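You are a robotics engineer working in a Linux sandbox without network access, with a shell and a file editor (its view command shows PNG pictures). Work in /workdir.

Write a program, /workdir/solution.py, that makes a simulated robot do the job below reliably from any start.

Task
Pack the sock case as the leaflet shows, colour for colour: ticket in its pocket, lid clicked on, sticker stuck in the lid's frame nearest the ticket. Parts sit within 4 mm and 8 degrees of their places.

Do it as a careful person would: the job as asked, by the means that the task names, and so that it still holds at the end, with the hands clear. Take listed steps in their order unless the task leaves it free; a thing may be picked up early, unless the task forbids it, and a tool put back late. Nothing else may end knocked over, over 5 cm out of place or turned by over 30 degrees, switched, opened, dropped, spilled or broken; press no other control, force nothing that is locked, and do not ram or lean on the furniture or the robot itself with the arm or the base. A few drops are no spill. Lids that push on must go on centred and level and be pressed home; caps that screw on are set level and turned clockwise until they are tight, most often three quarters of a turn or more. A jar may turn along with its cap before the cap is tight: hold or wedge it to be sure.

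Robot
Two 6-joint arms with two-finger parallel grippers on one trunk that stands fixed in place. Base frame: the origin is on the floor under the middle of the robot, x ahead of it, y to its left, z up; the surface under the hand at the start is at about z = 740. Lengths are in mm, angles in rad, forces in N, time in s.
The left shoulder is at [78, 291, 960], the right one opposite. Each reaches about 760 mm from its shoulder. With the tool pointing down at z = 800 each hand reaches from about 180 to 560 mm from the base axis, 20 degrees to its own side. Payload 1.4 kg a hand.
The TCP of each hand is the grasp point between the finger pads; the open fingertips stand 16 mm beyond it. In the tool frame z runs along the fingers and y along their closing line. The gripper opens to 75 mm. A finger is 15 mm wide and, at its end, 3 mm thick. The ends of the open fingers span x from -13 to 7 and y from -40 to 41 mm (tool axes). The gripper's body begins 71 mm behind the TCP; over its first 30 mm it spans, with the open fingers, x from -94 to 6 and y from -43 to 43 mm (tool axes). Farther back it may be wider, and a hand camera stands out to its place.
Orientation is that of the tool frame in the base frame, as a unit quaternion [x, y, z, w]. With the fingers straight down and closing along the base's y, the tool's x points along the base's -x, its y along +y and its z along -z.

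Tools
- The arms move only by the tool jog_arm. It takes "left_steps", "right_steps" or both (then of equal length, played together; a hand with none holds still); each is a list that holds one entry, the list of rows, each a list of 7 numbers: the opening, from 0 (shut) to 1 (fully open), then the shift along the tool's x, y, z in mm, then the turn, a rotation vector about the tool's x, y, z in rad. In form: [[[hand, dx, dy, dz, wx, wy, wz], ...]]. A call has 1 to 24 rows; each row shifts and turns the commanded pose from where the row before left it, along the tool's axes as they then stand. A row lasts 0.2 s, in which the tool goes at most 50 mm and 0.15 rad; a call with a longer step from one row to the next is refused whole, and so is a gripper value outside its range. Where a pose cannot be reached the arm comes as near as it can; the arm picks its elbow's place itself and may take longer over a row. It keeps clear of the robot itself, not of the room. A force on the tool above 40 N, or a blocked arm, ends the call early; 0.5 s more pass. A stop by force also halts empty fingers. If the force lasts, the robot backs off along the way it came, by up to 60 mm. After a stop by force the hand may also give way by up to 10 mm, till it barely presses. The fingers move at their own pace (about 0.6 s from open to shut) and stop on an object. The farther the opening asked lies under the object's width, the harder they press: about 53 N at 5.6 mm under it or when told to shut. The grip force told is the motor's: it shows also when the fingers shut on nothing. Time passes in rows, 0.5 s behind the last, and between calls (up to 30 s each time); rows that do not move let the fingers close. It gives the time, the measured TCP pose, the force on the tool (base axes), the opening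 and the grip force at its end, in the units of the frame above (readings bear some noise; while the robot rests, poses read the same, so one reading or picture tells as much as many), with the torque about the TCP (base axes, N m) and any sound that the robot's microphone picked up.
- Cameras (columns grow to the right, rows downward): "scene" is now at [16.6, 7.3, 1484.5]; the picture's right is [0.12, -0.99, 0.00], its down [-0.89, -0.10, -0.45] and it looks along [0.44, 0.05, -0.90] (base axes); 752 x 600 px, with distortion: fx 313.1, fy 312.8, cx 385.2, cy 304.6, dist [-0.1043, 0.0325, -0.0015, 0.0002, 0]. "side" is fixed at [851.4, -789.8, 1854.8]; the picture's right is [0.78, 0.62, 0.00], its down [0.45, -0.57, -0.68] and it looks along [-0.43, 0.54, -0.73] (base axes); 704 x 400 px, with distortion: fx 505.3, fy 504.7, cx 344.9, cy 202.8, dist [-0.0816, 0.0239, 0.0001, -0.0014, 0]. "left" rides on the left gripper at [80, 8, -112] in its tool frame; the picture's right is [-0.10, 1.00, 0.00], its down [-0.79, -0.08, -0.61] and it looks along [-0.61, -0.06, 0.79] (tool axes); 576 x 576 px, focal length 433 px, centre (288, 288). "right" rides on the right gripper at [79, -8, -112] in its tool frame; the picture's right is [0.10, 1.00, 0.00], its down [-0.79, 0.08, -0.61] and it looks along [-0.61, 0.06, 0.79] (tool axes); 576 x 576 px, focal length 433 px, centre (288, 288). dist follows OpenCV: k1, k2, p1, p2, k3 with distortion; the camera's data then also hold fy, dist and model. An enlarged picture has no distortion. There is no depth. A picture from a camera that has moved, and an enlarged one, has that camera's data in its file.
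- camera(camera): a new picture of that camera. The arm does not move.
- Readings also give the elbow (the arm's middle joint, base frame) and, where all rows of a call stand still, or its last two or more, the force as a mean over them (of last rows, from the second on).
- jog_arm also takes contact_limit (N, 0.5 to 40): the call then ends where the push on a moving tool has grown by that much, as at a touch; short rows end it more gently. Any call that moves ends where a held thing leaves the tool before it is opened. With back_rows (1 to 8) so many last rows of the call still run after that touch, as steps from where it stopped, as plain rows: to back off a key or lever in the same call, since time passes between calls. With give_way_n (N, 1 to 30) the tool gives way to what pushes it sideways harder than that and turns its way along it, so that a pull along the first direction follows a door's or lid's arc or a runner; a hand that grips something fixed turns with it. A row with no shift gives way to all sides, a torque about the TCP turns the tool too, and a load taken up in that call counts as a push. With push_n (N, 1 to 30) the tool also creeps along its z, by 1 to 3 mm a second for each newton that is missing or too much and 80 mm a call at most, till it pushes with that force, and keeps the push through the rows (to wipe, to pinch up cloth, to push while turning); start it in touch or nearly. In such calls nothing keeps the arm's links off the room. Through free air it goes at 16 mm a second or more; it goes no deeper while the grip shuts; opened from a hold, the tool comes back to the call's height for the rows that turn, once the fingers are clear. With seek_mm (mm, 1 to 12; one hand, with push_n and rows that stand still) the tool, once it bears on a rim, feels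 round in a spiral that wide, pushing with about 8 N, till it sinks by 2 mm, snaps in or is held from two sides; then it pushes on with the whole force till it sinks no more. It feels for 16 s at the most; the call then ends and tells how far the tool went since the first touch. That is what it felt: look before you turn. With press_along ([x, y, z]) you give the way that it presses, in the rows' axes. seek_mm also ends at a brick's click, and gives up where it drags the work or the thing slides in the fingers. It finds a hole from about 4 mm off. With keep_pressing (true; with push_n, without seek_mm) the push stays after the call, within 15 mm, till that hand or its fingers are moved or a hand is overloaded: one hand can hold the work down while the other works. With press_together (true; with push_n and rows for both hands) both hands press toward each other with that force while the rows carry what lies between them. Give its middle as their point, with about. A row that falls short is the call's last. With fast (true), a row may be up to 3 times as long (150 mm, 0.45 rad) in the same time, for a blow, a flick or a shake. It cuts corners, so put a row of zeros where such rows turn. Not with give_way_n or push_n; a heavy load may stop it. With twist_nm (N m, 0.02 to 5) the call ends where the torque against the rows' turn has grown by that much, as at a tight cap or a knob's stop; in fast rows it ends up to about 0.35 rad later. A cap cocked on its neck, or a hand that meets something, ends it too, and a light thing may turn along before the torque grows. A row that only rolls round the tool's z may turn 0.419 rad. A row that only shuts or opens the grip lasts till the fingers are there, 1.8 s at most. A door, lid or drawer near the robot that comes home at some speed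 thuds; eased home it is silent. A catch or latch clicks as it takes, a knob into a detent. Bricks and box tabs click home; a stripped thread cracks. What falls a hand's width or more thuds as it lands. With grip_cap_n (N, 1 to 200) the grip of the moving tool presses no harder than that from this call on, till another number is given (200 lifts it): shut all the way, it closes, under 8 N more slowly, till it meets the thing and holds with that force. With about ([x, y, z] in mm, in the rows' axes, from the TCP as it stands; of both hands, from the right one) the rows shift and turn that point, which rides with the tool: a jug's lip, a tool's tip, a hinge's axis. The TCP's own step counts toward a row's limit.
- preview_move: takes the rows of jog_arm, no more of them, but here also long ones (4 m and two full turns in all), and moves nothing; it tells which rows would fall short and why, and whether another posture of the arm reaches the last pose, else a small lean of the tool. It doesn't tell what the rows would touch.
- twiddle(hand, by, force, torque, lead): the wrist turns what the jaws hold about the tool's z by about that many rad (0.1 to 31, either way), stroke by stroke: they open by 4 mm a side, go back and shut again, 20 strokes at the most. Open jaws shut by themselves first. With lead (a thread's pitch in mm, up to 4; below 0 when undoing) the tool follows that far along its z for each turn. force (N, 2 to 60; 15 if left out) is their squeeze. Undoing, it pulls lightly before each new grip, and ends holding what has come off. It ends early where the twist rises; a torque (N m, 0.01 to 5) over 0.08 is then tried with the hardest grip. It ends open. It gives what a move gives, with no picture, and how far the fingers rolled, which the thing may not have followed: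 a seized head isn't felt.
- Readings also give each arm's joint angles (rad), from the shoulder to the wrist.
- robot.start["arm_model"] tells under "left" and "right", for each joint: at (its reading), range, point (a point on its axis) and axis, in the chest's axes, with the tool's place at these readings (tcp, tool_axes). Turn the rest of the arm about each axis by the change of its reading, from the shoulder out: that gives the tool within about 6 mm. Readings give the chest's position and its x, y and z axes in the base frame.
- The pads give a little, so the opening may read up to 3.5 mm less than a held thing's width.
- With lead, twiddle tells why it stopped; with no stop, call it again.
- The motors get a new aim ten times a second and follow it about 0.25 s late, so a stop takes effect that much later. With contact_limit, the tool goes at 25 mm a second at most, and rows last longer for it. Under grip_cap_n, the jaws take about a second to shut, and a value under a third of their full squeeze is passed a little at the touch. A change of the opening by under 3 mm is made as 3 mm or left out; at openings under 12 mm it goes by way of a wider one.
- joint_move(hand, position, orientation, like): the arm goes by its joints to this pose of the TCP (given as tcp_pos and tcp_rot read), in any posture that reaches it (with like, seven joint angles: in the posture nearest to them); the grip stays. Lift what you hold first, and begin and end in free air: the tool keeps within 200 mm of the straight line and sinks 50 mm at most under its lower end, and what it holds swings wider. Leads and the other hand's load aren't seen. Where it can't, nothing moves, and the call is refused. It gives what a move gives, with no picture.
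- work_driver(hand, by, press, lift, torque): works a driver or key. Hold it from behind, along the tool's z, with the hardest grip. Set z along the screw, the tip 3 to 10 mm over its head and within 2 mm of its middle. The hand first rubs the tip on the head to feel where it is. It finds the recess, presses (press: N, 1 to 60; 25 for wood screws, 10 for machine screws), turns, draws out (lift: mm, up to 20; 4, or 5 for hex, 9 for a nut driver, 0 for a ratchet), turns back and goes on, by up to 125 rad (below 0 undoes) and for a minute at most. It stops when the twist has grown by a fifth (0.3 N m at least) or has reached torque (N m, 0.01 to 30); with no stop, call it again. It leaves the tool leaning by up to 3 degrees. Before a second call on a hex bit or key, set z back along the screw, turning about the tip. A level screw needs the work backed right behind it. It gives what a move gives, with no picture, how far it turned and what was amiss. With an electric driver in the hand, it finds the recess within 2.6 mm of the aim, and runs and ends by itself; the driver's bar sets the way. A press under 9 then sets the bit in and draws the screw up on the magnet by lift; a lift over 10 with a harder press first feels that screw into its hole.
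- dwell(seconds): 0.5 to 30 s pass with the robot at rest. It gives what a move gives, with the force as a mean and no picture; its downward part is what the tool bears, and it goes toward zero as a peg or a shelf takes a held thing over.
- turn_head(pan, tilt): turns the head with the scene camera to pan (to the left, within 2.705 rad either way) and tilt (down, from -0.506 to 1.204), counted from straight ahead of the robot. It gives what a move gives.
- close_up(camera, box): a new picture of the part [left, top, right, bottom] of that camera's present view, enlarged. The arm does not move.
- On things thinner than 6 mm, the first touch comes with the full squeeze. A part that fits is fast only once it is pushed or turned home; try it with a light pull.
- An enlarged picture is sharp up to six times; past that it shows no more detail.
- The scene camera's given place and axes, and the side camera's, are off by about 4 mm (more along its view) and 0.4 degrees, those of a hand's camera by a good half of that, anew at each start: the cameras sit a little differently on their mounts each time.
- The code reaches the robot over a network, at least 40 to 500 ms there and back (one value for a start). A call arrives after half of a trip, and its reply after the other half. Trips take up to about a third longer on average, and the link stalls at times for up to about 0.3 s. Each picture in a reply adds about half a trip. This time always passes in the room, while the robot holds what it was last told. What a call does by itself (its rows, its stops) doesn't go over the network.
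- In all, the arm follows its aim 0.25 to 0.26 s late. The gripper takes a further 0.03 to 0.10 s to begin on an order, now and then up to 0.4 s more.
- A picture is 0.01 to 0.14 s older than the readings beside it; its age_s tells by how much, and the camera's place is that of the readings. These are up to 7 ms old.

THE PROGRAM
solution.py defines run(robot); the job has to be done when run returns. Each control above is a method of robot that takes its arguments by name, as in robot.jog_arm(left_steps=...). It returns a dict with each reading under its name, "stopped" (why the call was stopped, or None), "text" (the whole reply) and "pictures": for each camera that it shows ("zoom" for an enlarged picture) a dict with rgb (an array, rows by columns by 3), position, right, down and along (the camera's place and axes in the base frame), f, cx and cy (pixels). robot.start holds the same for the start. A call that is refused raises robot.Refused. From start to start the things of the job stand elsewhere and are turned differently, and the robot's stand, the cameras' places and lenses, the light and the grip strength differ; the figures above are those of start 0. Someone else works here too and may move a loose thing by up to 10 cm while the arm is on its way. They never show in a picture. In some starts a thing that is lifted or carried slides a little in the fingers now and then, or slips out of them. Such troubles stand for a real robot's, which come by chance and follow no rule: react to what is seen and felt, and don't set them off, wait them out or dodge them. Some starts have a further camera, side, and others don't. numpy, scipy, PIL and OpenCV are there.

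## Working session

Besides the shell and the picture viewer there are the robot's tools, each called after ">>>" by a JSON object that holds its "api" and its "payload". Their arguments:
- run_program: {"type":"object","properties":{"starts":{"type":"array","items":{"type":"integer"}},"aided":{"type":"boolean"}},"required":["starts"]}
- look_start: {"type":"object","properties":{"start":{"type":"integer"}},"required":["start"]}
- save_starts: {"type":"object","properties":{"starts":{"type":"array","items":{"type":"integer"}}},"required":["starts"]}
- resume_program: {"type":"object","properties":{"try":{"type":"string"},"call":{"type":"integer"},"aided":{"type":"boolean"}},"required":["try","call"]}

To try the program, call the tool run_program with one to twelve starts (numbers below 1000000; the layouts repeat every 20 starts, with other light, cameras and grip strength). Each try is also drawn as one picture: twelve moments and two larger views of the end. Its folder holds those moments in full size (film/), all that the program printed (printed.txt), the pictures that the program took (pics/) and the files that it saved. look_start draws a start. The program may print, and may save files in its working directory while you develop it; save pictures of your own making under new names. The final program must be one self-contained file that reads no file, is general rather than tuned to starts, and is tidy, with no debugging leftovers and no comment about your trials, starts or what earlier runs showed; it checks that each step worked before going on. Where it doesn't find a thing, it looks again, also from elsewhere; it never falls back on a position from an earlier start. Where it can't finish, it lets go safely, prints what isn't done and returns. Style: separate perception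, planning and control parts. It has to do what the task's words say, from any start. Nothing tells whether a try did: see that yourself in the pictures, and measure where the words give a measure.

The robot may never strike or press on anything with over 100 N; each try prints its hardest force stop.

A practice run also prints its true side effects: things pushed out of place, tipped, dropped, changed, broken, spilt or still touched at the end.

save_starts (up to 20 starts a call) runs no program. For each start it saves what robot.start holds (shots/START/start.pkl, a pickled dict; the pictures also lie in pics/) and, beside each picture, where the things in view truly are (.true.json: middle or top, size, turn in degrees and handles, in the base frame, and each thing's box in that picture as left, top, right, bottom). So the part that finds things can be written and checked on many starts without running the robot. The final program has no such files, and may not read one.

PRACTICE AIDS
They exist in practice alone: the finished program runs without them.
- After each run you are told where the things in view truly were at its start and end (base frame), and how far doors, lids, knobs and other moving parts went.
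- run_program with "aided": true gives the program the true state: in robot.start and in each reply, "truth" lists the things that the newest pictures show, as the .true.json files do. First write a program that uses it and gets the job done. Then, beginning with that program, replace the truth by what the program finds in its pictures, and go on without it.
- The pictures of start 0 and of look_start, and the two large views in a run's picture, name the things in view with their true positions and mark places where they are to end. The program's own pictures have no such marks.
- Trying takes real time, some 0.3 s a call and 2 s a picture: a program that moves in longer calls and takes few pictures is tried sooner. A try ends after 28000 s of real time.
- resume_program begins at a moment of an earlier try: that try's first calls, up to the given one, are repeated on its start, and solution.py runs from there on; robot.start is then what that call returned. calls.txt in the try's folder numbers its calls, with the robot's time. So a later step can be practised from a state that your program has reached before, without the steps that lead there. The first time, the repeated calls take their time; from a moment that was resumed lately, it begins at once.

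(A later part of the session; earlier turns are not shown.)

View /workdir/view/a.png

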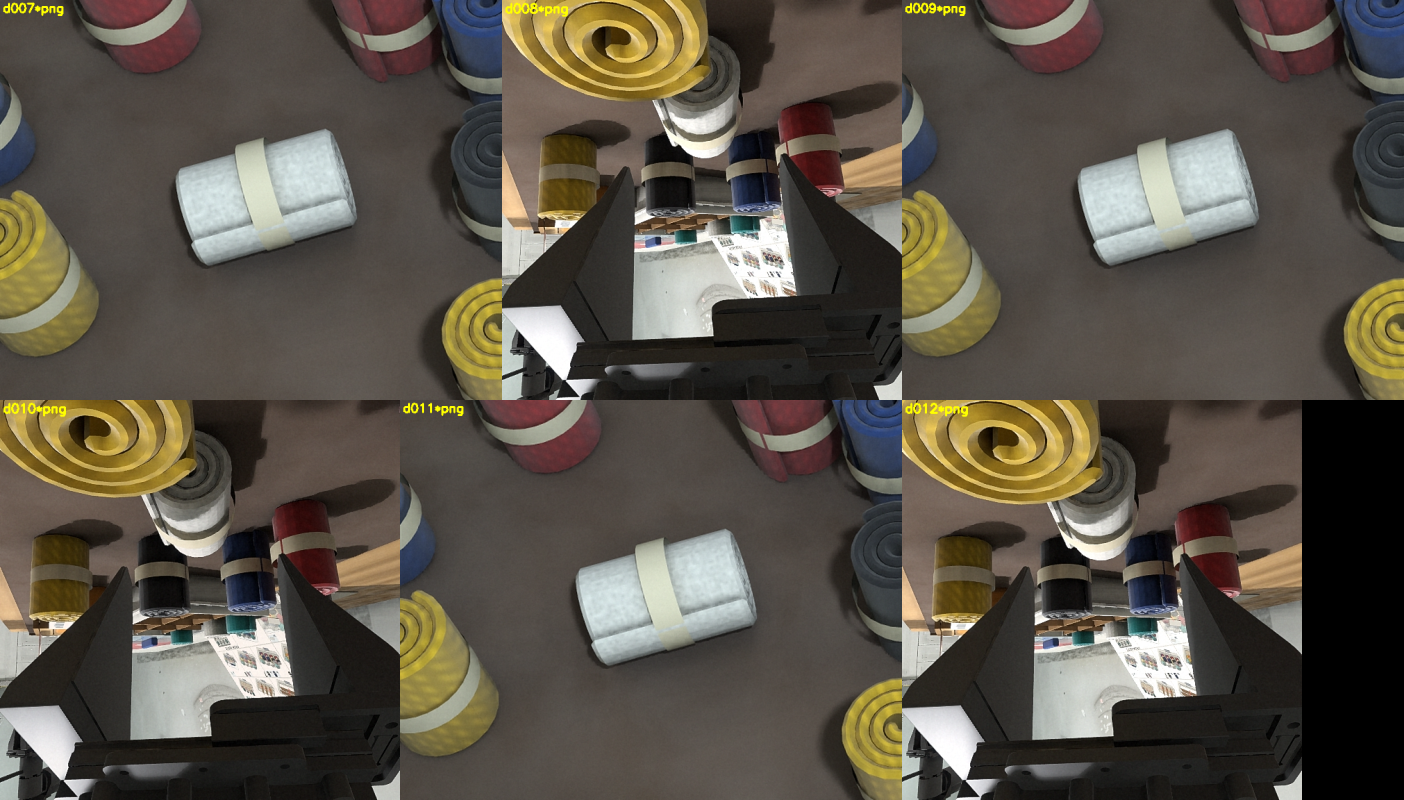

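```bash
cd /workdir; cat src/g_planning.py src/f_calibration.py
```

```text
# =============================================================================================
# Planning
# =============================================================================================


GRIPPER_BODY = np.vstack([
    lattice((-94, -69, -44, -19, 6), (-43, -21, 0, 21, 43), (-71, -101)),
    lattice((-76, -44, -12), (-32, 0, 32), (-130, -165, -200)),
    lattice((30, 60), (-25, 0, 25), (-112,)),
    [(x, y, z) for x, z in ((97, -99), (111, -117), (77, -143)) for y in (-30, 0, 30)]])
FINGERTIP = np.array([-1.5, 0.0, 13.0])
CARD_GAP, RIM_GAP, HANDLE_GAP, STICKER_GAP, ROLL_GAPS = 16.0, 20.0, 34.0, 50.0, (68.0, 58.0)
DIVIDER_WIDTHS, PAPER_WIDTHS, HANDLE_WIDTHS, ROLL_WIDTHS = (0.45, 4), (-1, 4), (9, 20), (34, 53)
ROLL_GRIP, LID_LIFTS = 12.0, (40, 45)


def finger_points(gap):
    upper = np.array([(7.3, 26, -52), (8, 36, -70), (-30, 18, -70), (-50, 0, -45)]) + Y * gap / 2
    return np.vstack([finger_corners(gap, 1), finger_corners(gap, -1), upper, upper * [1, -1, 1]])


class Obstacle:
    """A box on a pose, which a radius widens and rounds in plan; fingers may enter a hollow one."""

    def __init__(self, T, half, height, radius=0.0, hollow=False):
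        self.T, self.half, self.height = T, np.array(half, float), height
        self.radius, self.hollow = radius, hollow

    def distance(self, points):
        local = apply(inverse(self.T), points)
        dx, dy = np.abs(local[..., 0]) - self.half[0], np.abs(local[..., 1]) - self.half[1]
        plan = (np.hypot(np.maximum(dx, 0), np.maximum(dy, 0)) + np.minimum(np.maximum(dx, dy), 0)
                - self.radius)
        up = np.abs(local[..., 2] - self.height / 2) - self.height / 2
        return np.hypot(np.maximum(plan, 0), np.maximum(up, 0)) + np.minimum(np.maximum(plan, up), 0)


ROBOT_BODY = [Obstacle(shift(0, 0, 600), (164, 400), 262), Obstacle(shift(0, 0, 850), (60, 50), 700)] + [
    Obstacle(shift(60, y, 850), (0, 0), 160, 64) for y in (-300, 300)]
MAT_TOP = Obstacle(shift(0, 0, 0), (2000, 2000), MAT)


def clearance(poses, points, obstacles, enough=25.0):
    """For each hand pose, the least distance of these tool points from the obstacles."""
    least = np.full(len(poses), enough)
    placed = points @ np.swapaxes(poses[:, :3, :3], 1, 2) + poses[:, None, :3, 3]
    middle, size = placed.mean(1), np.linalg.norm(points - points.mean(0), axis=1).max()
    for obstacle in obstacles:
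        near = obstacle.distance(middle) < size + enough
        least[near] = np.minimum(least[near], obstacle.distance(placed[near]).min(1, initial=enough))
    return least


def merit(arm, poses, gap, obstacles, lifts=(0,)):
    """How well an arm takes each hand pose and those straight over it: 1 is easy, 0 is just so."""
    lifted = np.array([raised(poses, lift) for lift in lifts])
    flat, fingers = lifted.reshape(-1, 4, 4), finger_points(gap)
    merits = arm.rough_room(flat) / 0.25 - 1
    near = np.flatnonzero(merits > -1.4)
    q = arm.calibration.joints(flat[near])
    merits[near] = np.min([
        (arm.kinematics.room(q) - 0.04) / 0.25, (arm.kinematics.spare_reach(q) - 1) / 24,
        (clearance(arm.kinematics.forward(q), np.vstack([GRIPPER_BODY, fingers]), ROBOT_BODY) - 1) / 12,
        (clearance(flat[near], GRIPPER_BODY, obstacles + [MAT_TOP]) - 3) / 15,
        clearance(flat[near], fingers, [o for o in obstacles if not o.hollow]) / 9], 0)
    merits = np.minimum(merits, 1)
    for failed in arm.failures:
        alike = (flat[:, :3, :3] * failed[:3, :3]).sum((1, 2)) > 1 + 2 * np.cos(20 * DEG)
        merits[alike & (np.linalg.norm((flat - failed)[:, :2, 3], axis=1) < 30) & (merits > 0)] *= 0.3
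    return merits.reshape(lifted.shape[:-2]).min(0)


def raised(T, height):
    return shift(z=height) @ T


class Move:
    """A way to take a thing from one place to another: the hand's poses at both ends."""

    def __init__(self, score, merit, arm, pick, place):
        self.score, self.merit, self.arm, self.pick, self.place = score, merit, arm, pick, place


def plan_move(arms, picks, places, costs, gaps, lifts, obstacles):
    """The best move, where picks[g] and places[g] hold the hand's possible poses with grasp g."""
    moves, start = [], picks[0][0][:3, 3]
    for rank, arm in enumerate(sorted(arms, key=lambda arm: np.linalg.norm(arm.kinematics.base - start))):
        ends = []
        for poses, gap, lift in zip((picks, places), gaps, lifts):
            merits = merit(arm, np.asarray(poses), gap, obstacles, (0, lift))
            twist = np.abs(arm.kinematics.solve(np.asarray(poses))[..., 4:]).sum(-1)
            scores = np.where(merits > 0, merits - 0.12 * twist, merits - 9)
            ends.append((scores.max(1), scores.argmax(1), merits))
        (first, i, pick_merits), (second, j, place_merits) = ends
        scores = np.minimum(first, second) + 0.2 * (first + second) - costs - 0.7 * rank
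        g = int(scores.argmax())
        moves.append(Move(scores[g], min(pick_merits[g, i[g]], place_merits[g, j[g]]), arm,
                          picks[g][i[g]], places[g][j[g]]))
    return max(moves, key=lambda move: move.score)


def plan_view(arm, target, yaw, distance, obstacles, lowest=880.0):
    """A hand pose, near the given yaw and distance, whose camera looks at the target."""
    sight = np.array([-0.5, 0.0, 0.866])
    poses, costs = [], []
    for swing, pitch, farther in itertools.product((0, -15, 15, -30, 30, -50, 50), range(-20, 41, 5),
                                                   (0, -30, 40, 80, 130)):
        T = tool(yaw + swing * DEG, pitch * DEG)
        T[:3, 3] = target - T[:3, :3] @ (sight * (distance + farther) + arm.mount[:3, 3])
        poses.append(T)
        costs.append(abs(swing) / 60 + abs(pitch - 10) / 100 + abs(farther) / 200)
    poses = np.array(poses)
    merits = merit(arm, poses, arm.gap, obstacles)
    scores = np.where((merits > 0) & (poses[:, 2, 3] >= lowest), merits - costs, -np.inf)
    return poses[scores.argmax()] if np.isfinite(scores.max()) else None


def top_grasp(top, yaw, pitch, depth):
    """The hand over a point of a thing's top, its fingers' lowest corner that far under it."""
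    T = tool(yaw, pitch) @ pose(p=-FINGERTIP)
    return pose(p=top - Z * (depth + apply(T, finger_corners(0, 1)[1:4])[:, 2].min())) @ T


def plan_ridge(arms, holds, depth, source, targets, gap, lifts, obstacles):
    """A move of a thing held across a ridge along its y; holds are (point of the top, end, cost).

    The hand's camera looks along the ridge toward that end.
    """
    picks, places, costs = [], [], []
    for (top, end, cost), pitch in itertools.product(holds, range(-25, 51, 5)):
        grasp = top_grasp(np.array(top, float), -end * np.pi / 2, pitch * DEG, depth)
        picks.append([source @ grasp])
        places.append([target @ grasp for target in targets])
        costs.append(cost + abs(pitch - 8) / 100)
    return plan_move(arms, picks, places, np.array(costs), (gap, gap), lifts, obstacles)


def either_way(T):
    return [T, T @ turn(Z * np.pi)]


def plan_card(arms, card, source, targets, obstacles):
    """A card is held near the end that the camera looks at."""
    holds = [((0, end * (card.length / 2 - inset), card.height), end, abs(inset - card.insets[0]) / 100)
             for end in (1, -1) for inset in card.insets]
    return plan_ridge(arms, holds, card.depth, source, targets, CARD_GAP, (50, 60), obstacles)


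def plan_lid(arms, source, targets, lifts, obstacles):
    holds = [((0, along, LID_TOP + HANDLE_HEIGHT), end, abs(along) / 60)
             for end in (1, -1) for along in (0, -15, 15)]
    return plan_ridge(arms, holds, 15, source, targets, HANDLE_GAP, lifts, obstacles)


def plan_case_slide(arms, case, goal, obstacles):
    """The case is slid by the rim of a side wall."""
    quarter = turn(Z * np.pi / 2)
    holds = [((side * (CASE_INNER[1] + CASE_OUTER[1]) / 2, along, CASE_RIM), end, abs(along) / 100)
             for side in (1, -1) for end in (1, -1) for along in (0, 30, 55)]
    return plan_ridge(arms, holds, 8, case @ quarter, [goal @ quarter], RIM_GAP, (30, 30), obstacles)


def plan_rack_slide(arms, rack, card, goal, obstacles):
    """The rack is slid by the middle of a divider that stands in it."""
    holds = [((0, 0, card.height), end, 0) for end in (1, -1)]
    return plan_ridge(arms, holds, 22, rack @ card.in_rack, [goal @ card.in_rack], CARD_GAP, (40, 40), obstacles)


def plan_room(arms, case, lid, rack, block, obstacles):
    """Short slides, as (thing, goal), that bring the case's far side and the ticket within reach."""
    goals = []
    if plan_lid(arms, lid, either_way(case @ shift(z=LID_SEAT)), LID_LIFTS, obstacles).merit < 0.3:
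        free = POCKET_FRONT - apply(inverse(case), block[:3, 3])[0] - BLOCK_HALF[0]
        nearer = np.clip(free - 10, 0, 28)
        goals.append(("case", case @ level(-nearer, -np.sqrt(38 ** 2 - nearer ** 2), 0, -7 * DEG)))
    elif plan_card(arms, TICKET, rack @ TICKET.in_rack, [case @ POCKET], obstacles).merit < 0.3:
        farther = np.clip(211 - (rack @ TICKET.in_rack)[0, 3], 10, 35)
        free = apply(inverse(rack), lid[:3, 3])[0] - LID_HALF[0] - RACK_HALF[0]
        if free < farther + 6:
            goals.append(("lid", shift(farther + 9 - free) @ lid))
        goals.append(("rack", shift(farther) @ rack))
    return goals


def scooping(sticker, tilt, y, z, gap):
    """The hand, tilted from level, with its lower fingertip at y and z of the sticker's frame."""
    sideways = pose(np.array([-X, -Z, -Y]).T)
    return sticker @ shift(0, y, z) @ turn(X * tilt) @ sideways @ shift(0, -gap / 2, -16)


def hand_obstacles(T):
    """The body and the shut fingers of a hand at this pose."""
    return [Obstacle(T @ shift(8, 0, -200), (103, 45), 140), Obstacle(T @ shift(-20, 0, -70), (30, 18), 86)]


def plan_press(arms, first, last, obstacles):
    """The shut fingertips go to two points and those between them, turned alike."""
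    ways = list(itertools.product(range(0, 360, 15), range(0, 46, 5)))
    picks, places = ([[top_grasp(point, yaw * DEG, pitch * DEG, 0)] for yaw, pitch in ways]
                     for point in (first, last))
    return plan_move(arms, picks, places, np.array(ways)[:, 1] / 100, (0, 0), (40, 40), obstacles)


def plan_roll(arms, source, targets, obstacles):
    """A standing roll is held round its top, at one pitch from start to end."""
    pitches = np.arange(-30, 56, 5)
    grasps = np.array([[top_grasp(Z * ROLL_HALF, yaw * DEG, pitch * DEG, 20) for yaw in range(0, 360, 15)]
                       for pitch in pitches])
    places = np.concatenate([pose(p=target) @ grasps for target in targets], 1)
    return plan_move(arms, pose(p=source) @ grasps, places, np.abs(pitches - 5) / 100,
                     ROLL_GAPS, (60, 75), obstacles)


def plan_righting(arm, source, spots, obstacles):
    """Stands a lying roll on one of the spots; if the wrist can't, lays it there so that it then can.

    Returns the move and the roll's pose at its end. Fingers that come askew turn the roll square.
    """
    ways = np.array(list(itertools.product((0, 180), range(-55, 56, 5), (8, -8, -19, -27))))
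    grasps = np.array([[turn(-Y * np.pi / 2) @ top_grasp(X * along + Z * ROLL_RADIUS, (yaw + askew) * DEG, pitch * DEG, 33)
                        for askew in (0, -15, 15)] for yaw, pitch, along in ways])
    places = list(itertools.product(spots, np.arange(0, 360, 15) * DEG))
    standing = np.array([level(*spot, MAT + ROLL_HALF, yaw) for spot, yaw in places])
    laid = np.array([lying((*spot, MAT + ROLL_RADIUS), yaw) for spot, yaw in places])

    def merits(poses):
        twist = np.abs(arm.kinematics.solve(poses)[..., 4:]).sum(-1)
        return merit(arm, poses, arm.FULL_GAP, obstacles, (0, 48)) - 0.02 * twist

    picks, stands = merits(source @ grasps), merits(standing @ grasps[:, :1])
    askew = (picks - (0, 0.4, 0.4)).argmax(1)
    picks = np.take_along_axis(picks, askew[:, None], 1)
    targets, ends = standing, stands
    if np.minimum(picks, stands).max() < 0.3:
        lays = merits(laid @ grasps[:, :1])
        rightable = np.minimum(lays, stands.max(1, keepdims=True))[ways[:, 2] > 0].max(0)
        targets, ends = laid, np.minimum(lays, rightable)
    scores = np.minimum(picks, ends) + 0.1 * (picks + ends) - (0.3 * (askew > 0) - ways[:, 2] / 100)[:, None]
    g, t = np.unravel_index(scores.argmax(), scores.shape)
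    return Move(scores[g, t], min(picks[g, 0], ends[g, t]), arm, source @ grasps[g, askew[g]],
                targets[t] @ grasps[g, 0]), targets[t]


def roll_obstacle(T, hollow=False):
    return Obstacle(pose(p=T[:3, 3] - Z * ROLL_HALF), (0, 0), 2 * ROLL_HALF, ROLL_RADIUS, hollow)
class Calibration:
    """Where a hand truly is at given joint readings, learnt from its camera's views of the case."""

    OFFSETS = np.array([1.0, 1.5, 1.5, 3.0, 3.0, 3.0]) * DEG
    SAG = np.array([0.6, 0.6, 0.6, 0.6]) * DEG
    STAND = np.array([5.0, 5.0, 3.0, 0.3 * DEG, 0.3 * DEG, 0.3 * DEG])
    MOUNT = np.array([0.4, 0.4, 0.4, 0.3 * DEG, 0.3 * DEG, 0.3 * DEG])
    SCATTER = np.array([0.6, 0.6, 0.6, 0.2 * DEG, 0.2 * DEG, 0.2 * DEG])
    SIGMA = np.r_[OFFSETS, SAG, STAND, MOUNT]

    def __init__(self, kinematics):
        self.kinematics = kinematics
        self.x = np.zeros(len(self.SIGMA))
        self.root = np.eye(len(self.SIGMA))
        self.seen = []

    @property
    def offsets(self):
        return self.x[:6] * self.OFFSETS

    def hand(self, q, x=None):
        offsets, sag, stand, mount = np.split((self.x if x is None else x) * self.SIGMA, (6, 10, 16))
        levers = -self.kinematics.jacobian(q, (-44, 0, -100))[..., 2, :] / (1, 400, 300, 140, 70, 1)
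        T = self.kinematics.forward(q + offsets + np.r_[0, sag, 0] * levers)
        base = pose(p=self.kinematics.base)
        return displaced(base, stand) @ inverse(base) @ T @ pose(rot(mount[3:]), mount[:3])

    def joints(self, T):
        """The joint readings at which the hand is truly at T."""
        aim = self.kinematics.solve(T)
        q = aim - self.offsets
        for _ in range(3):
            q = q + aim - self.kinematics.solve(self.hand(q))
        return q

    def doubt(self, q):
        """Square root of the covariance of the hand's twist."""
        T = self.hand(q)
        slope = np.stack([difference(T, self.hand(q, self.x + 0.01 * column)) * 100
                          for column in self.root.T], 1)
        return np.linalg.cholesky(slope @ slope.T + np.diag(self.SCATTER ** 2))

    def learn(self, q, T, cov):
        self.seen.append((q, T, np.linalg.inv(np.linalg.cholesky(cov + np.diag(self.SCATTER ** 2)))))
        result = least_squares(lambda x: np.concatenate(
            [x] + [weight @ difference(T, self.hand(q, x)) for q, T, weight in self.seen]), self.x)
        self.x = result.x
        self.root = np.linalg.cholesky(np.linalg.inv(result.jac.T @ result.jac))


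def corrected_eye(view, seen):
    """The pose that puts the scene camera's case level on the mat, and the correction for it."""
    ray = seen[:3, 3] - view.eye
    case = level(*(view.eye + ray * (MAT - view.eye[2]) / ray[2]), heading(seen))
    return case, case @ inverse(seen)
```

```bash
cd /workdir; cat src/h_control.py
```

```text
# =============================================================================================
# Control
# =============================================================================================


class Trouble(Exception):
    """A step didn't go as it should."""


def reading(reply, side):
    return pose(Rotation.from_quat(reply[side + "_tcp_rot"]).as_matrix(), reply[side + "_tcp_pos"])


class Trail:
    """How far each joint stays behind its command: a bias that goes with posture, and friction."""

    FRICTION = np.array([5.5, 22.0, 14.0, 13.0, 12.0, 12.0]) * 1e-3

    def __init__(self):
        self.x = np.c_[np.zeros(6), self.FRICTION]
        self.cov = np.tile(np.diag([0.008, 0.002]) ** 2, (6, 1, 1))

    def expected(self, way):
        return self.x[:, 0] + way * self.x[:, 1]

    def learn(self, way, trail, sliding, travelled):
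        """One step of a Kalman filter, for the joints that were sliding their way."""
        self.cov[:, 0, 0] += 0.002 ** 2 + 0.012 ** 2 * travelled
        H = np.c_[np.ones(6), way]
        PH = np.einsum("nij,nj->ni", self.cov, H)
        gain = PH * (sliding / ((H * PH).sum(1) + 0.002 ** 2))[:, None]
        self.x += gain * (trail - self.expected(way))[:, None]
        self.cov -= gain[:, :, None] * PH[:, None]
        self.x = np.clip(self.x, [-0.045, 0.003], np.c_[np.full(6, 0.045), 1.6 * self.FRICTION])


class Arm:
    """One arm, moved in true poses; its joints' friction and play are met by commanding past each aim.

    motors holds the joints' readings, q the angles of the links, which lag them by the play.
    """

    STIFFNESS = np.array([55.0, 55.0, 55.0, 11.0, 11.0, 10.0]) * 1e3
    PLAY = np.array([2.9, 1.3, 0.5, 0.8, 2.7, 1.0]) * 1e-3
    FULL_GAP = 75.0

    def __init__(self, robot, side):
        self.robot, self.side = robot, side
        self.kinematics = Kinematics(robot.start["arm_model"][side])
        self.calibration = Calibration(self.kinematics)
        self.command = reading(robot.start, side)
        self.given_mount = inverse(self.command) @ View(robot.start["pictures"][side]).T
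        self.mount = self.given_mount
        self.opening, self.white = 1.0, None
        self.trail, self.failures, self.clicks = Trail(), [], 0
        self.way, self.q = np.zeros(6), self.kinematics.solve(self.command)
        self.note(robot.start)

    def turn_to(self, T):
        self.motors = self.kinematics.solve(T)
        self.q = np.clip(self.q, self.motors - self.PLAY, self.motors + self.PLAY)

    def note(self, reply):
        self.turn_to(reading(reply, self.side))
        self.elbow = reply[self.side + "_joint angles"][3]
        self.gap = reply[self.side + "_finger_gap"]
        self.force = np.array(reply[self.side + "_ft_force"])
        self.text = reply.get("text", "")
        sounds = self.text.partition("heard:")[2].split("\n")[0]
        self.clicks += "snap" in sounds or "click" in sounds
        self.time = reply["time_s"]  #D
        Arm.truth = reply.get("truth")  #D

    def holds(self):
        return self.opening == 0

    @property
    def pose(self):
        return self.calibration.hand(self.q)

    def rough_room(self, poses):
        return self.kinematics.room(self.kinematics.solve(poses) - self.calibration.offsets)

    def room(self, poses):
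        """How far the joints stay from their limits at these poses."""
        return np.minimum(self.rough_room(poses), self.kinematics.room(self.calibration.joints(poses)))

    def look(self):
        """A picture from the hand's camera, posed where that truly is, the gripper masked."""
        view = View(self.robot.camera(camera=self.side)["pictures"][self.side], self.white)
        self.turn_to(view.reported @ inverse(self.given_mount))
        view.T = (self.pose @ self.mount @ inverse(self.given_mount)
                  @ inverse(self.kinematics.forward(self.motors)) @ view.reported)
        cover_gripper(view, self.pose, self.gap)
        return view

    def doubt(self, point):
        """Square root of the covariance of the error with which a thing at this point is seen."""
        return 1.3 * carry(point - self.pose[:3, 3]) @ self.calibration.doubt(self.q)

    def jog(self, rows, **options):
        reply = self.robot.jog_arm(**{self.side + "_steps": [rows]}, **options)
        self.note(reply)
        for line in self.text.split("\n"):  #D
            if not line.startswith(("left_", "right_", "left joints", "right joints", "time_s", "chest", "head", "stops so far")): print("   !", line[:300])  #D
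        return reply

    def send(self, aims, gap=None, **options):
        """Commands these joint angles in turn, as rows; the fingers go evenly to the gap."""
        limits, rows = self.kinematics.limits, []
        first, last = self.opening, self.opening if gap is None else gap / self.FULL_GAP
        for k, q in enumerate(aims):
            self.opening = first + (last - first) * min((k + 1) / max(len(aims) - 2, 1), 1)
            aim = self.kinematics.forward(np.clip(q, limits[:, 0] + 0.02, limits[:, 1] - 0.02))
            twist = difference(self.command, aim)
            count = int(max(np.linalg.norm(twist[:3]) / 48, np.linalg.norm(twist[3:]) / 0.145)) + 1
            for _ in range(count):
                axes = self.command[:3, :3].T / count
                rows.append([self.opening, *(axes @ twist[:3]).tolist(), *(axes @ twist[3:]).tolist()])
                self.command = displaced(self.command, twist / count)
        for first in range(0, len(rows), 24):
            stopped = self.jog(rows[first:first + 24], **options)["stopped"]
            if stopped:
                self.rest()
                raise Trouble(f"the {self.side} arm was stopped: {stopped}")
            if "out of reach" in self.text:
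                self.fall_short(aims[-1], first + 24 < len(rows))

    def fall_short(self, aim, midway):
        """The robot has kept the hand from its command; a few millimetres don't matter."""
        self.command = self.kinematics.forward(self.motors + self.trail.expected(self.way))
        if midway or np.linalg.norm((self.kinematics.forward(aim) - self.command)[:3, 3]) > 9:
            self.failures.append(self.calibration.hand(aim))
            raise Trouble(f"the {self.side} arm can't reach there")

    def press(self, limit, point=(0, 0, 0)):
        """Presses straight down, harder and harder, till something clicks or the force is reached."""
        start, clicks = self.motors, self.clicks
        slack = start + self.trail.expected(0)
        bend = -self.kinematics.jacobian(start, point)[2] / self.STIFFNESS
        for force in np.arange(6.0, 2 * limit, 3.0):
            self.send([slack + bend * (force - 1.5), slack + bend * force])
            print("   press", force, self.force, xyt(inverse(self.calibration.hand(start)) @ self.pose))  #D
            if self.clicks > clicks or np.linalg.norm(self.force) > limit:
                break
        self.way = np.zeros(6)
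        self.send([slack + bend * force * share for share in (0.7, 0.4, 0.2, 0, 0)])

    def drag(self, T, lift, within=2.0):
        """Slides a light load to under a pose, a little lifted so that the hand doesn't lean on it.

        Each joint is commanded as far ahead as it stays behind.
        """
        start = raised(self.pose, lift)
        twist = difference(start, T) * (1, 1, 0, 0, 0, 1)
        count = int(np.linalg.norm(twist[:2]) / 4) + 1
        self.move(start, step=2, free=False)
        for k in range(count + 8):
            aim = displaced(start, twist * min((k + 1) / count, 1))
            print("   drag", np.round(difference(self.pose, aim) * (1, 1, 1, 57, 57, 57), 1), self.force)  #D
            if k >= count and np.linalg.norm(difference(self.pose, aim) * (1, 1, 0, 0, 0, 80)) < within:
                break
            ahead = self.kinematics.solve(self.command) - self.motors
            ahead += 0.7 * (self.calibration.joints(aim) - self.q)
            self.send([self.motors + np.clip(ahead, -0.14, 0.14)] * 2)
        self.relax()
        self.move(raised(self.pose, start[2, 3] - lift - self.pose[2, 3]), step=2, free=False)

    def relax(self):
        """Stays where it is and stops pressing on what it touches."""
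        self.way = np.zeros(6)
        self.send([self.motors + self.trail.expected(0)] * 2)

    def restate(self, q):
        """In free air, commands these joint angles outright, whatever the command had come to."""
        self.command = self.kinematics.forward(q)
        self.note(self.robot.joint_move(
            hand=self.side, position=self.command[:3, 3].tolist(), like=self.kinematics.readings(q),
            orientation=Rotation.from_matrix(self.command[:3, :3]).as_quat().tolist()))

    def inward(self, T):
        return unit((self.kinematics.base - T[:3, 3]) * (1, 1, 0))

    def come_free(self):
        """Takes the hand a little up and toward the middle of its reach."""
        T = self.kinematics.forward(self.motors)
        self.rest()
        way = self.inward(T) * np.sign(np.pi / 2 - self.motors[2])
        self.restate(self.kinematics.solve(pose(p=25 * way + 20 * Z) @ T))

    def rest(self):
        """Takes the pose that the arm has come to as its command."""
        self.command, self.way = self.kinematics.forward(self.motors), np.zeros(6)

    def follow(self, path, free=True, **options):
        """Follows joint angles; in free air it learns how far the joints trail their commands."""
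        if min(self.kinematics.room(np.array(path))) < min(0.0, self.kinematics.room(self.q)) - 0.06:
            self.failures.append(self.calibration.hand(path[-1]))
            raise Trouble(f"the {self.side} arm can't reach there")
        last, run, aims = self.q.copy(), np.zeros(6), []
        for q in path:
            step = np.where(np.abs(q - last) > 0.0015, q - last, 0)
            run = np.where(step * self.way < 0, 0, run) + np.abs(step)
            self.way = np.where(step != 0, np.sign(step), self.way)
            last += step
            aims.append(q + self.way * self.PLAY + self.trail.expected(self.way))
        travelled = np.abs(path[-1] - self.q).max()
        self.send(aims + aims[-1:] * 3, **options)
        self.q = np.where(run > 0.015, self.motors - self.way * self.PLAY, self.q)
        if free:
            trail = self.kinematics.solve(self.command) - self.motors
            if np.abs(trail).max() > 0.09 or self.elbow < self.kinematics.BEND:
                print("   ASTRAY", np.round(trail * 1e3), xyt(self.command), self.text.replace("\n", " | "))  #D
                self.failures.append(self.calibration.hand(path[-1]))
                self.come_free()
                raise Trouble(f"the {self.side} arm didn't get where it was sent")
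            self.trail.learn(self.way, trail, run > 0.015, travelled)

    def line(self, start, end, step):
        twist = difference(start, end)
        count = int(max(np.linalg.norm(twist[:3]) / step, np.linalg.norm(twist[3:]) * 250 / step)) + 1
        return [self.calibration.joints(displaced(start, twist * (k + 1) / count)) for k in range(count)]

    def move(self, *poses, step=20.0, **options):
        """Moves the hand in straight lines through these poses."""
        path = []
        for start, end in zip((self.pose,) + poses, poses):
            path += path[-1:] + self.line(start, end, step)
        self.follow(path, **options)

    def travel(self, T, height):
        """Takes the hand up to a height, round to over the pose and down to it."""
        (over_start, start), (over_end, end) = (self.aloft(P, max(height, P[2, 3])) for P in (self.pose, T))
        qa, qb = self.calibration.joints(start), self.calibration.joints(end)
        count = int(max(np.linalg.norm(difference(start, end)[:3]) / 30, np.abs(qb - qa).max() / 0.11)) + 1
        path = self.line(self.pose, over_start, 20.0) + self.line(over_start, start, 15.0)
        for share in np.r_[1:count, count - np.array([0.55, 0.3, 0.17, 0.08, 0])] / count:
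            q = qa + (qb - qa) * share
            P = self.calibration.hand(q)
            floor = start[2, 3] + (end[2, 3] - start[2, 3]) * share
            path.append(q if P[2, 3] >= floor else self.calibration.joints(self.highest(P, floor)))
        self.follow(path + self.line(end, over_end, 12.0) + self.line(over_end, T, 20.0))

    def carry(self, T, height):
        """Like travel, but in straight lines, so that what the hand holds stays level."""
        (over_start, start), (over_end, end) = (self.aloft(P, max(height, P[2, 3])) for P in (self.pose, T))
        self.move(over_start, start, end, over_end, T, step=14)

    def aloft(self, T, height):
        """The way from T to a height: straight up, and on toward the shoulder where the reach ends."""
        over = self.highest(T, height)
        poses = np.array([pose(p=self.inward(T) * nearer + Z * (height - T[2, 3])) @ T
                          for nearer in range(0, 121, 8)])
        fits = np.flatnonzero(self.room(poses) > 0.06)
        return over, poses[fits[0]] if len(fits) else over

    def highest(self, T, height):
        """The pose straight over T that comes nearest to the height."""
        poses = np.array([raised(T, up) for up in np.linspace(0, height - T[2, 3], 20)])
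        fits = self.room(poses) > min(0.06, self.room(T) - 0.001)
        return poses[np.flatnonzero(np.cumprod(fits))[-1]]

    def settle(self, T, within, point=(0, 0, 0), axes=np.eye(4), tries=10):
        """Creeps to a pose till a point of the hand is within (mm, degrees; along axes) of its aim."""
        weight = np.kron(np.eye(2), axes[:3, :3].T) / (np.array(within) * np.repeat((1, DEG), 3))[:, None]
        at = pose(p=point)
        trace = []  #D
        for attempt in range(tries + 1):
            error = weight @ difference(self.pose @ at, T @ at)
            trace.append((np.round(error * within, 1), np.round(1e3 * (self.kinematics.solve(self.command) - self.motors)), self.force))  #D
            if np.abs(error).max() < 1 or attempt == tries:
                if attempt >= 6: [print("        ", *t) for t in trace]  #D
                print("     settle", attempt, np.round(error * within, 1))  #D
                return np.abs(error).max() < 1
            J = weight @ self.kinematics.jacobian(self.q, point)
            active = np.ones(6, bool)
            for _ in range(2):
                A = J * active
                step = np.linalg.solve(A.T @ A + np.eye(6) / 0.012 ** 2, A.T @ error)
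                active &= (step * self.way > 0) | (np.abs(step) > 0.0012)
            self.way = np.where(active, np.sign(step), self.way)
            before = self.motors
            step = active * (self.q + 0.85 * step + self.way * self.PLAY - before)
            resting = np.clip(self.kinematics.solve(self.command) - before,
                              self.trail.expected(-0.8), self.trail.expected(0.8))
            aim = before + step + np.where(active, self.trail.expected(self.way), resting)
            self.send([aim] * 3)
            stuck = self.way * (self.motors - before) < 0.3 * np.abs(step) - 0.0005
            self.trail.learn(self.way, aim - self.motors + 0.002 * stuck * self.way, active, 0)

    def grip(self, gap, force=200.0):
        self.opening = min(gap / self.FULL_GAP, 1.0)
        self.jog([[self.opening, 0, 0, 0, 0, 0, 0]] * 3, grip_cap_n=force)


class SceneCamera:
    """Close-ups from the head's camera, posed where that truly is."""

    def __init__(self, robot):
        self.robot = robot
        self.whole = View(robot.start["pictures"]["scene"])
        self.correction, self.white = np.eye(4), None

    def look(self, T, half, height=60.0):
        """A close-up of the box that stands on the pose."""
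        corners = apply(inverse(self.correction) @ T,
                        lattice((-half[0], 0, half[0]), (-half[1], 0, half[1]), (0, height)))
        uv = np.clip(self.whole.project(corners), 0, self.whole.size)
        box = np.r_[uv.min(0), uv.max(0)].tolist()
        view = View(self.robot.close_up(camera="scene", box=box)["pictures"]["zoom"], self.white)
        view.T = self.correction @ view.reported
        return view
```

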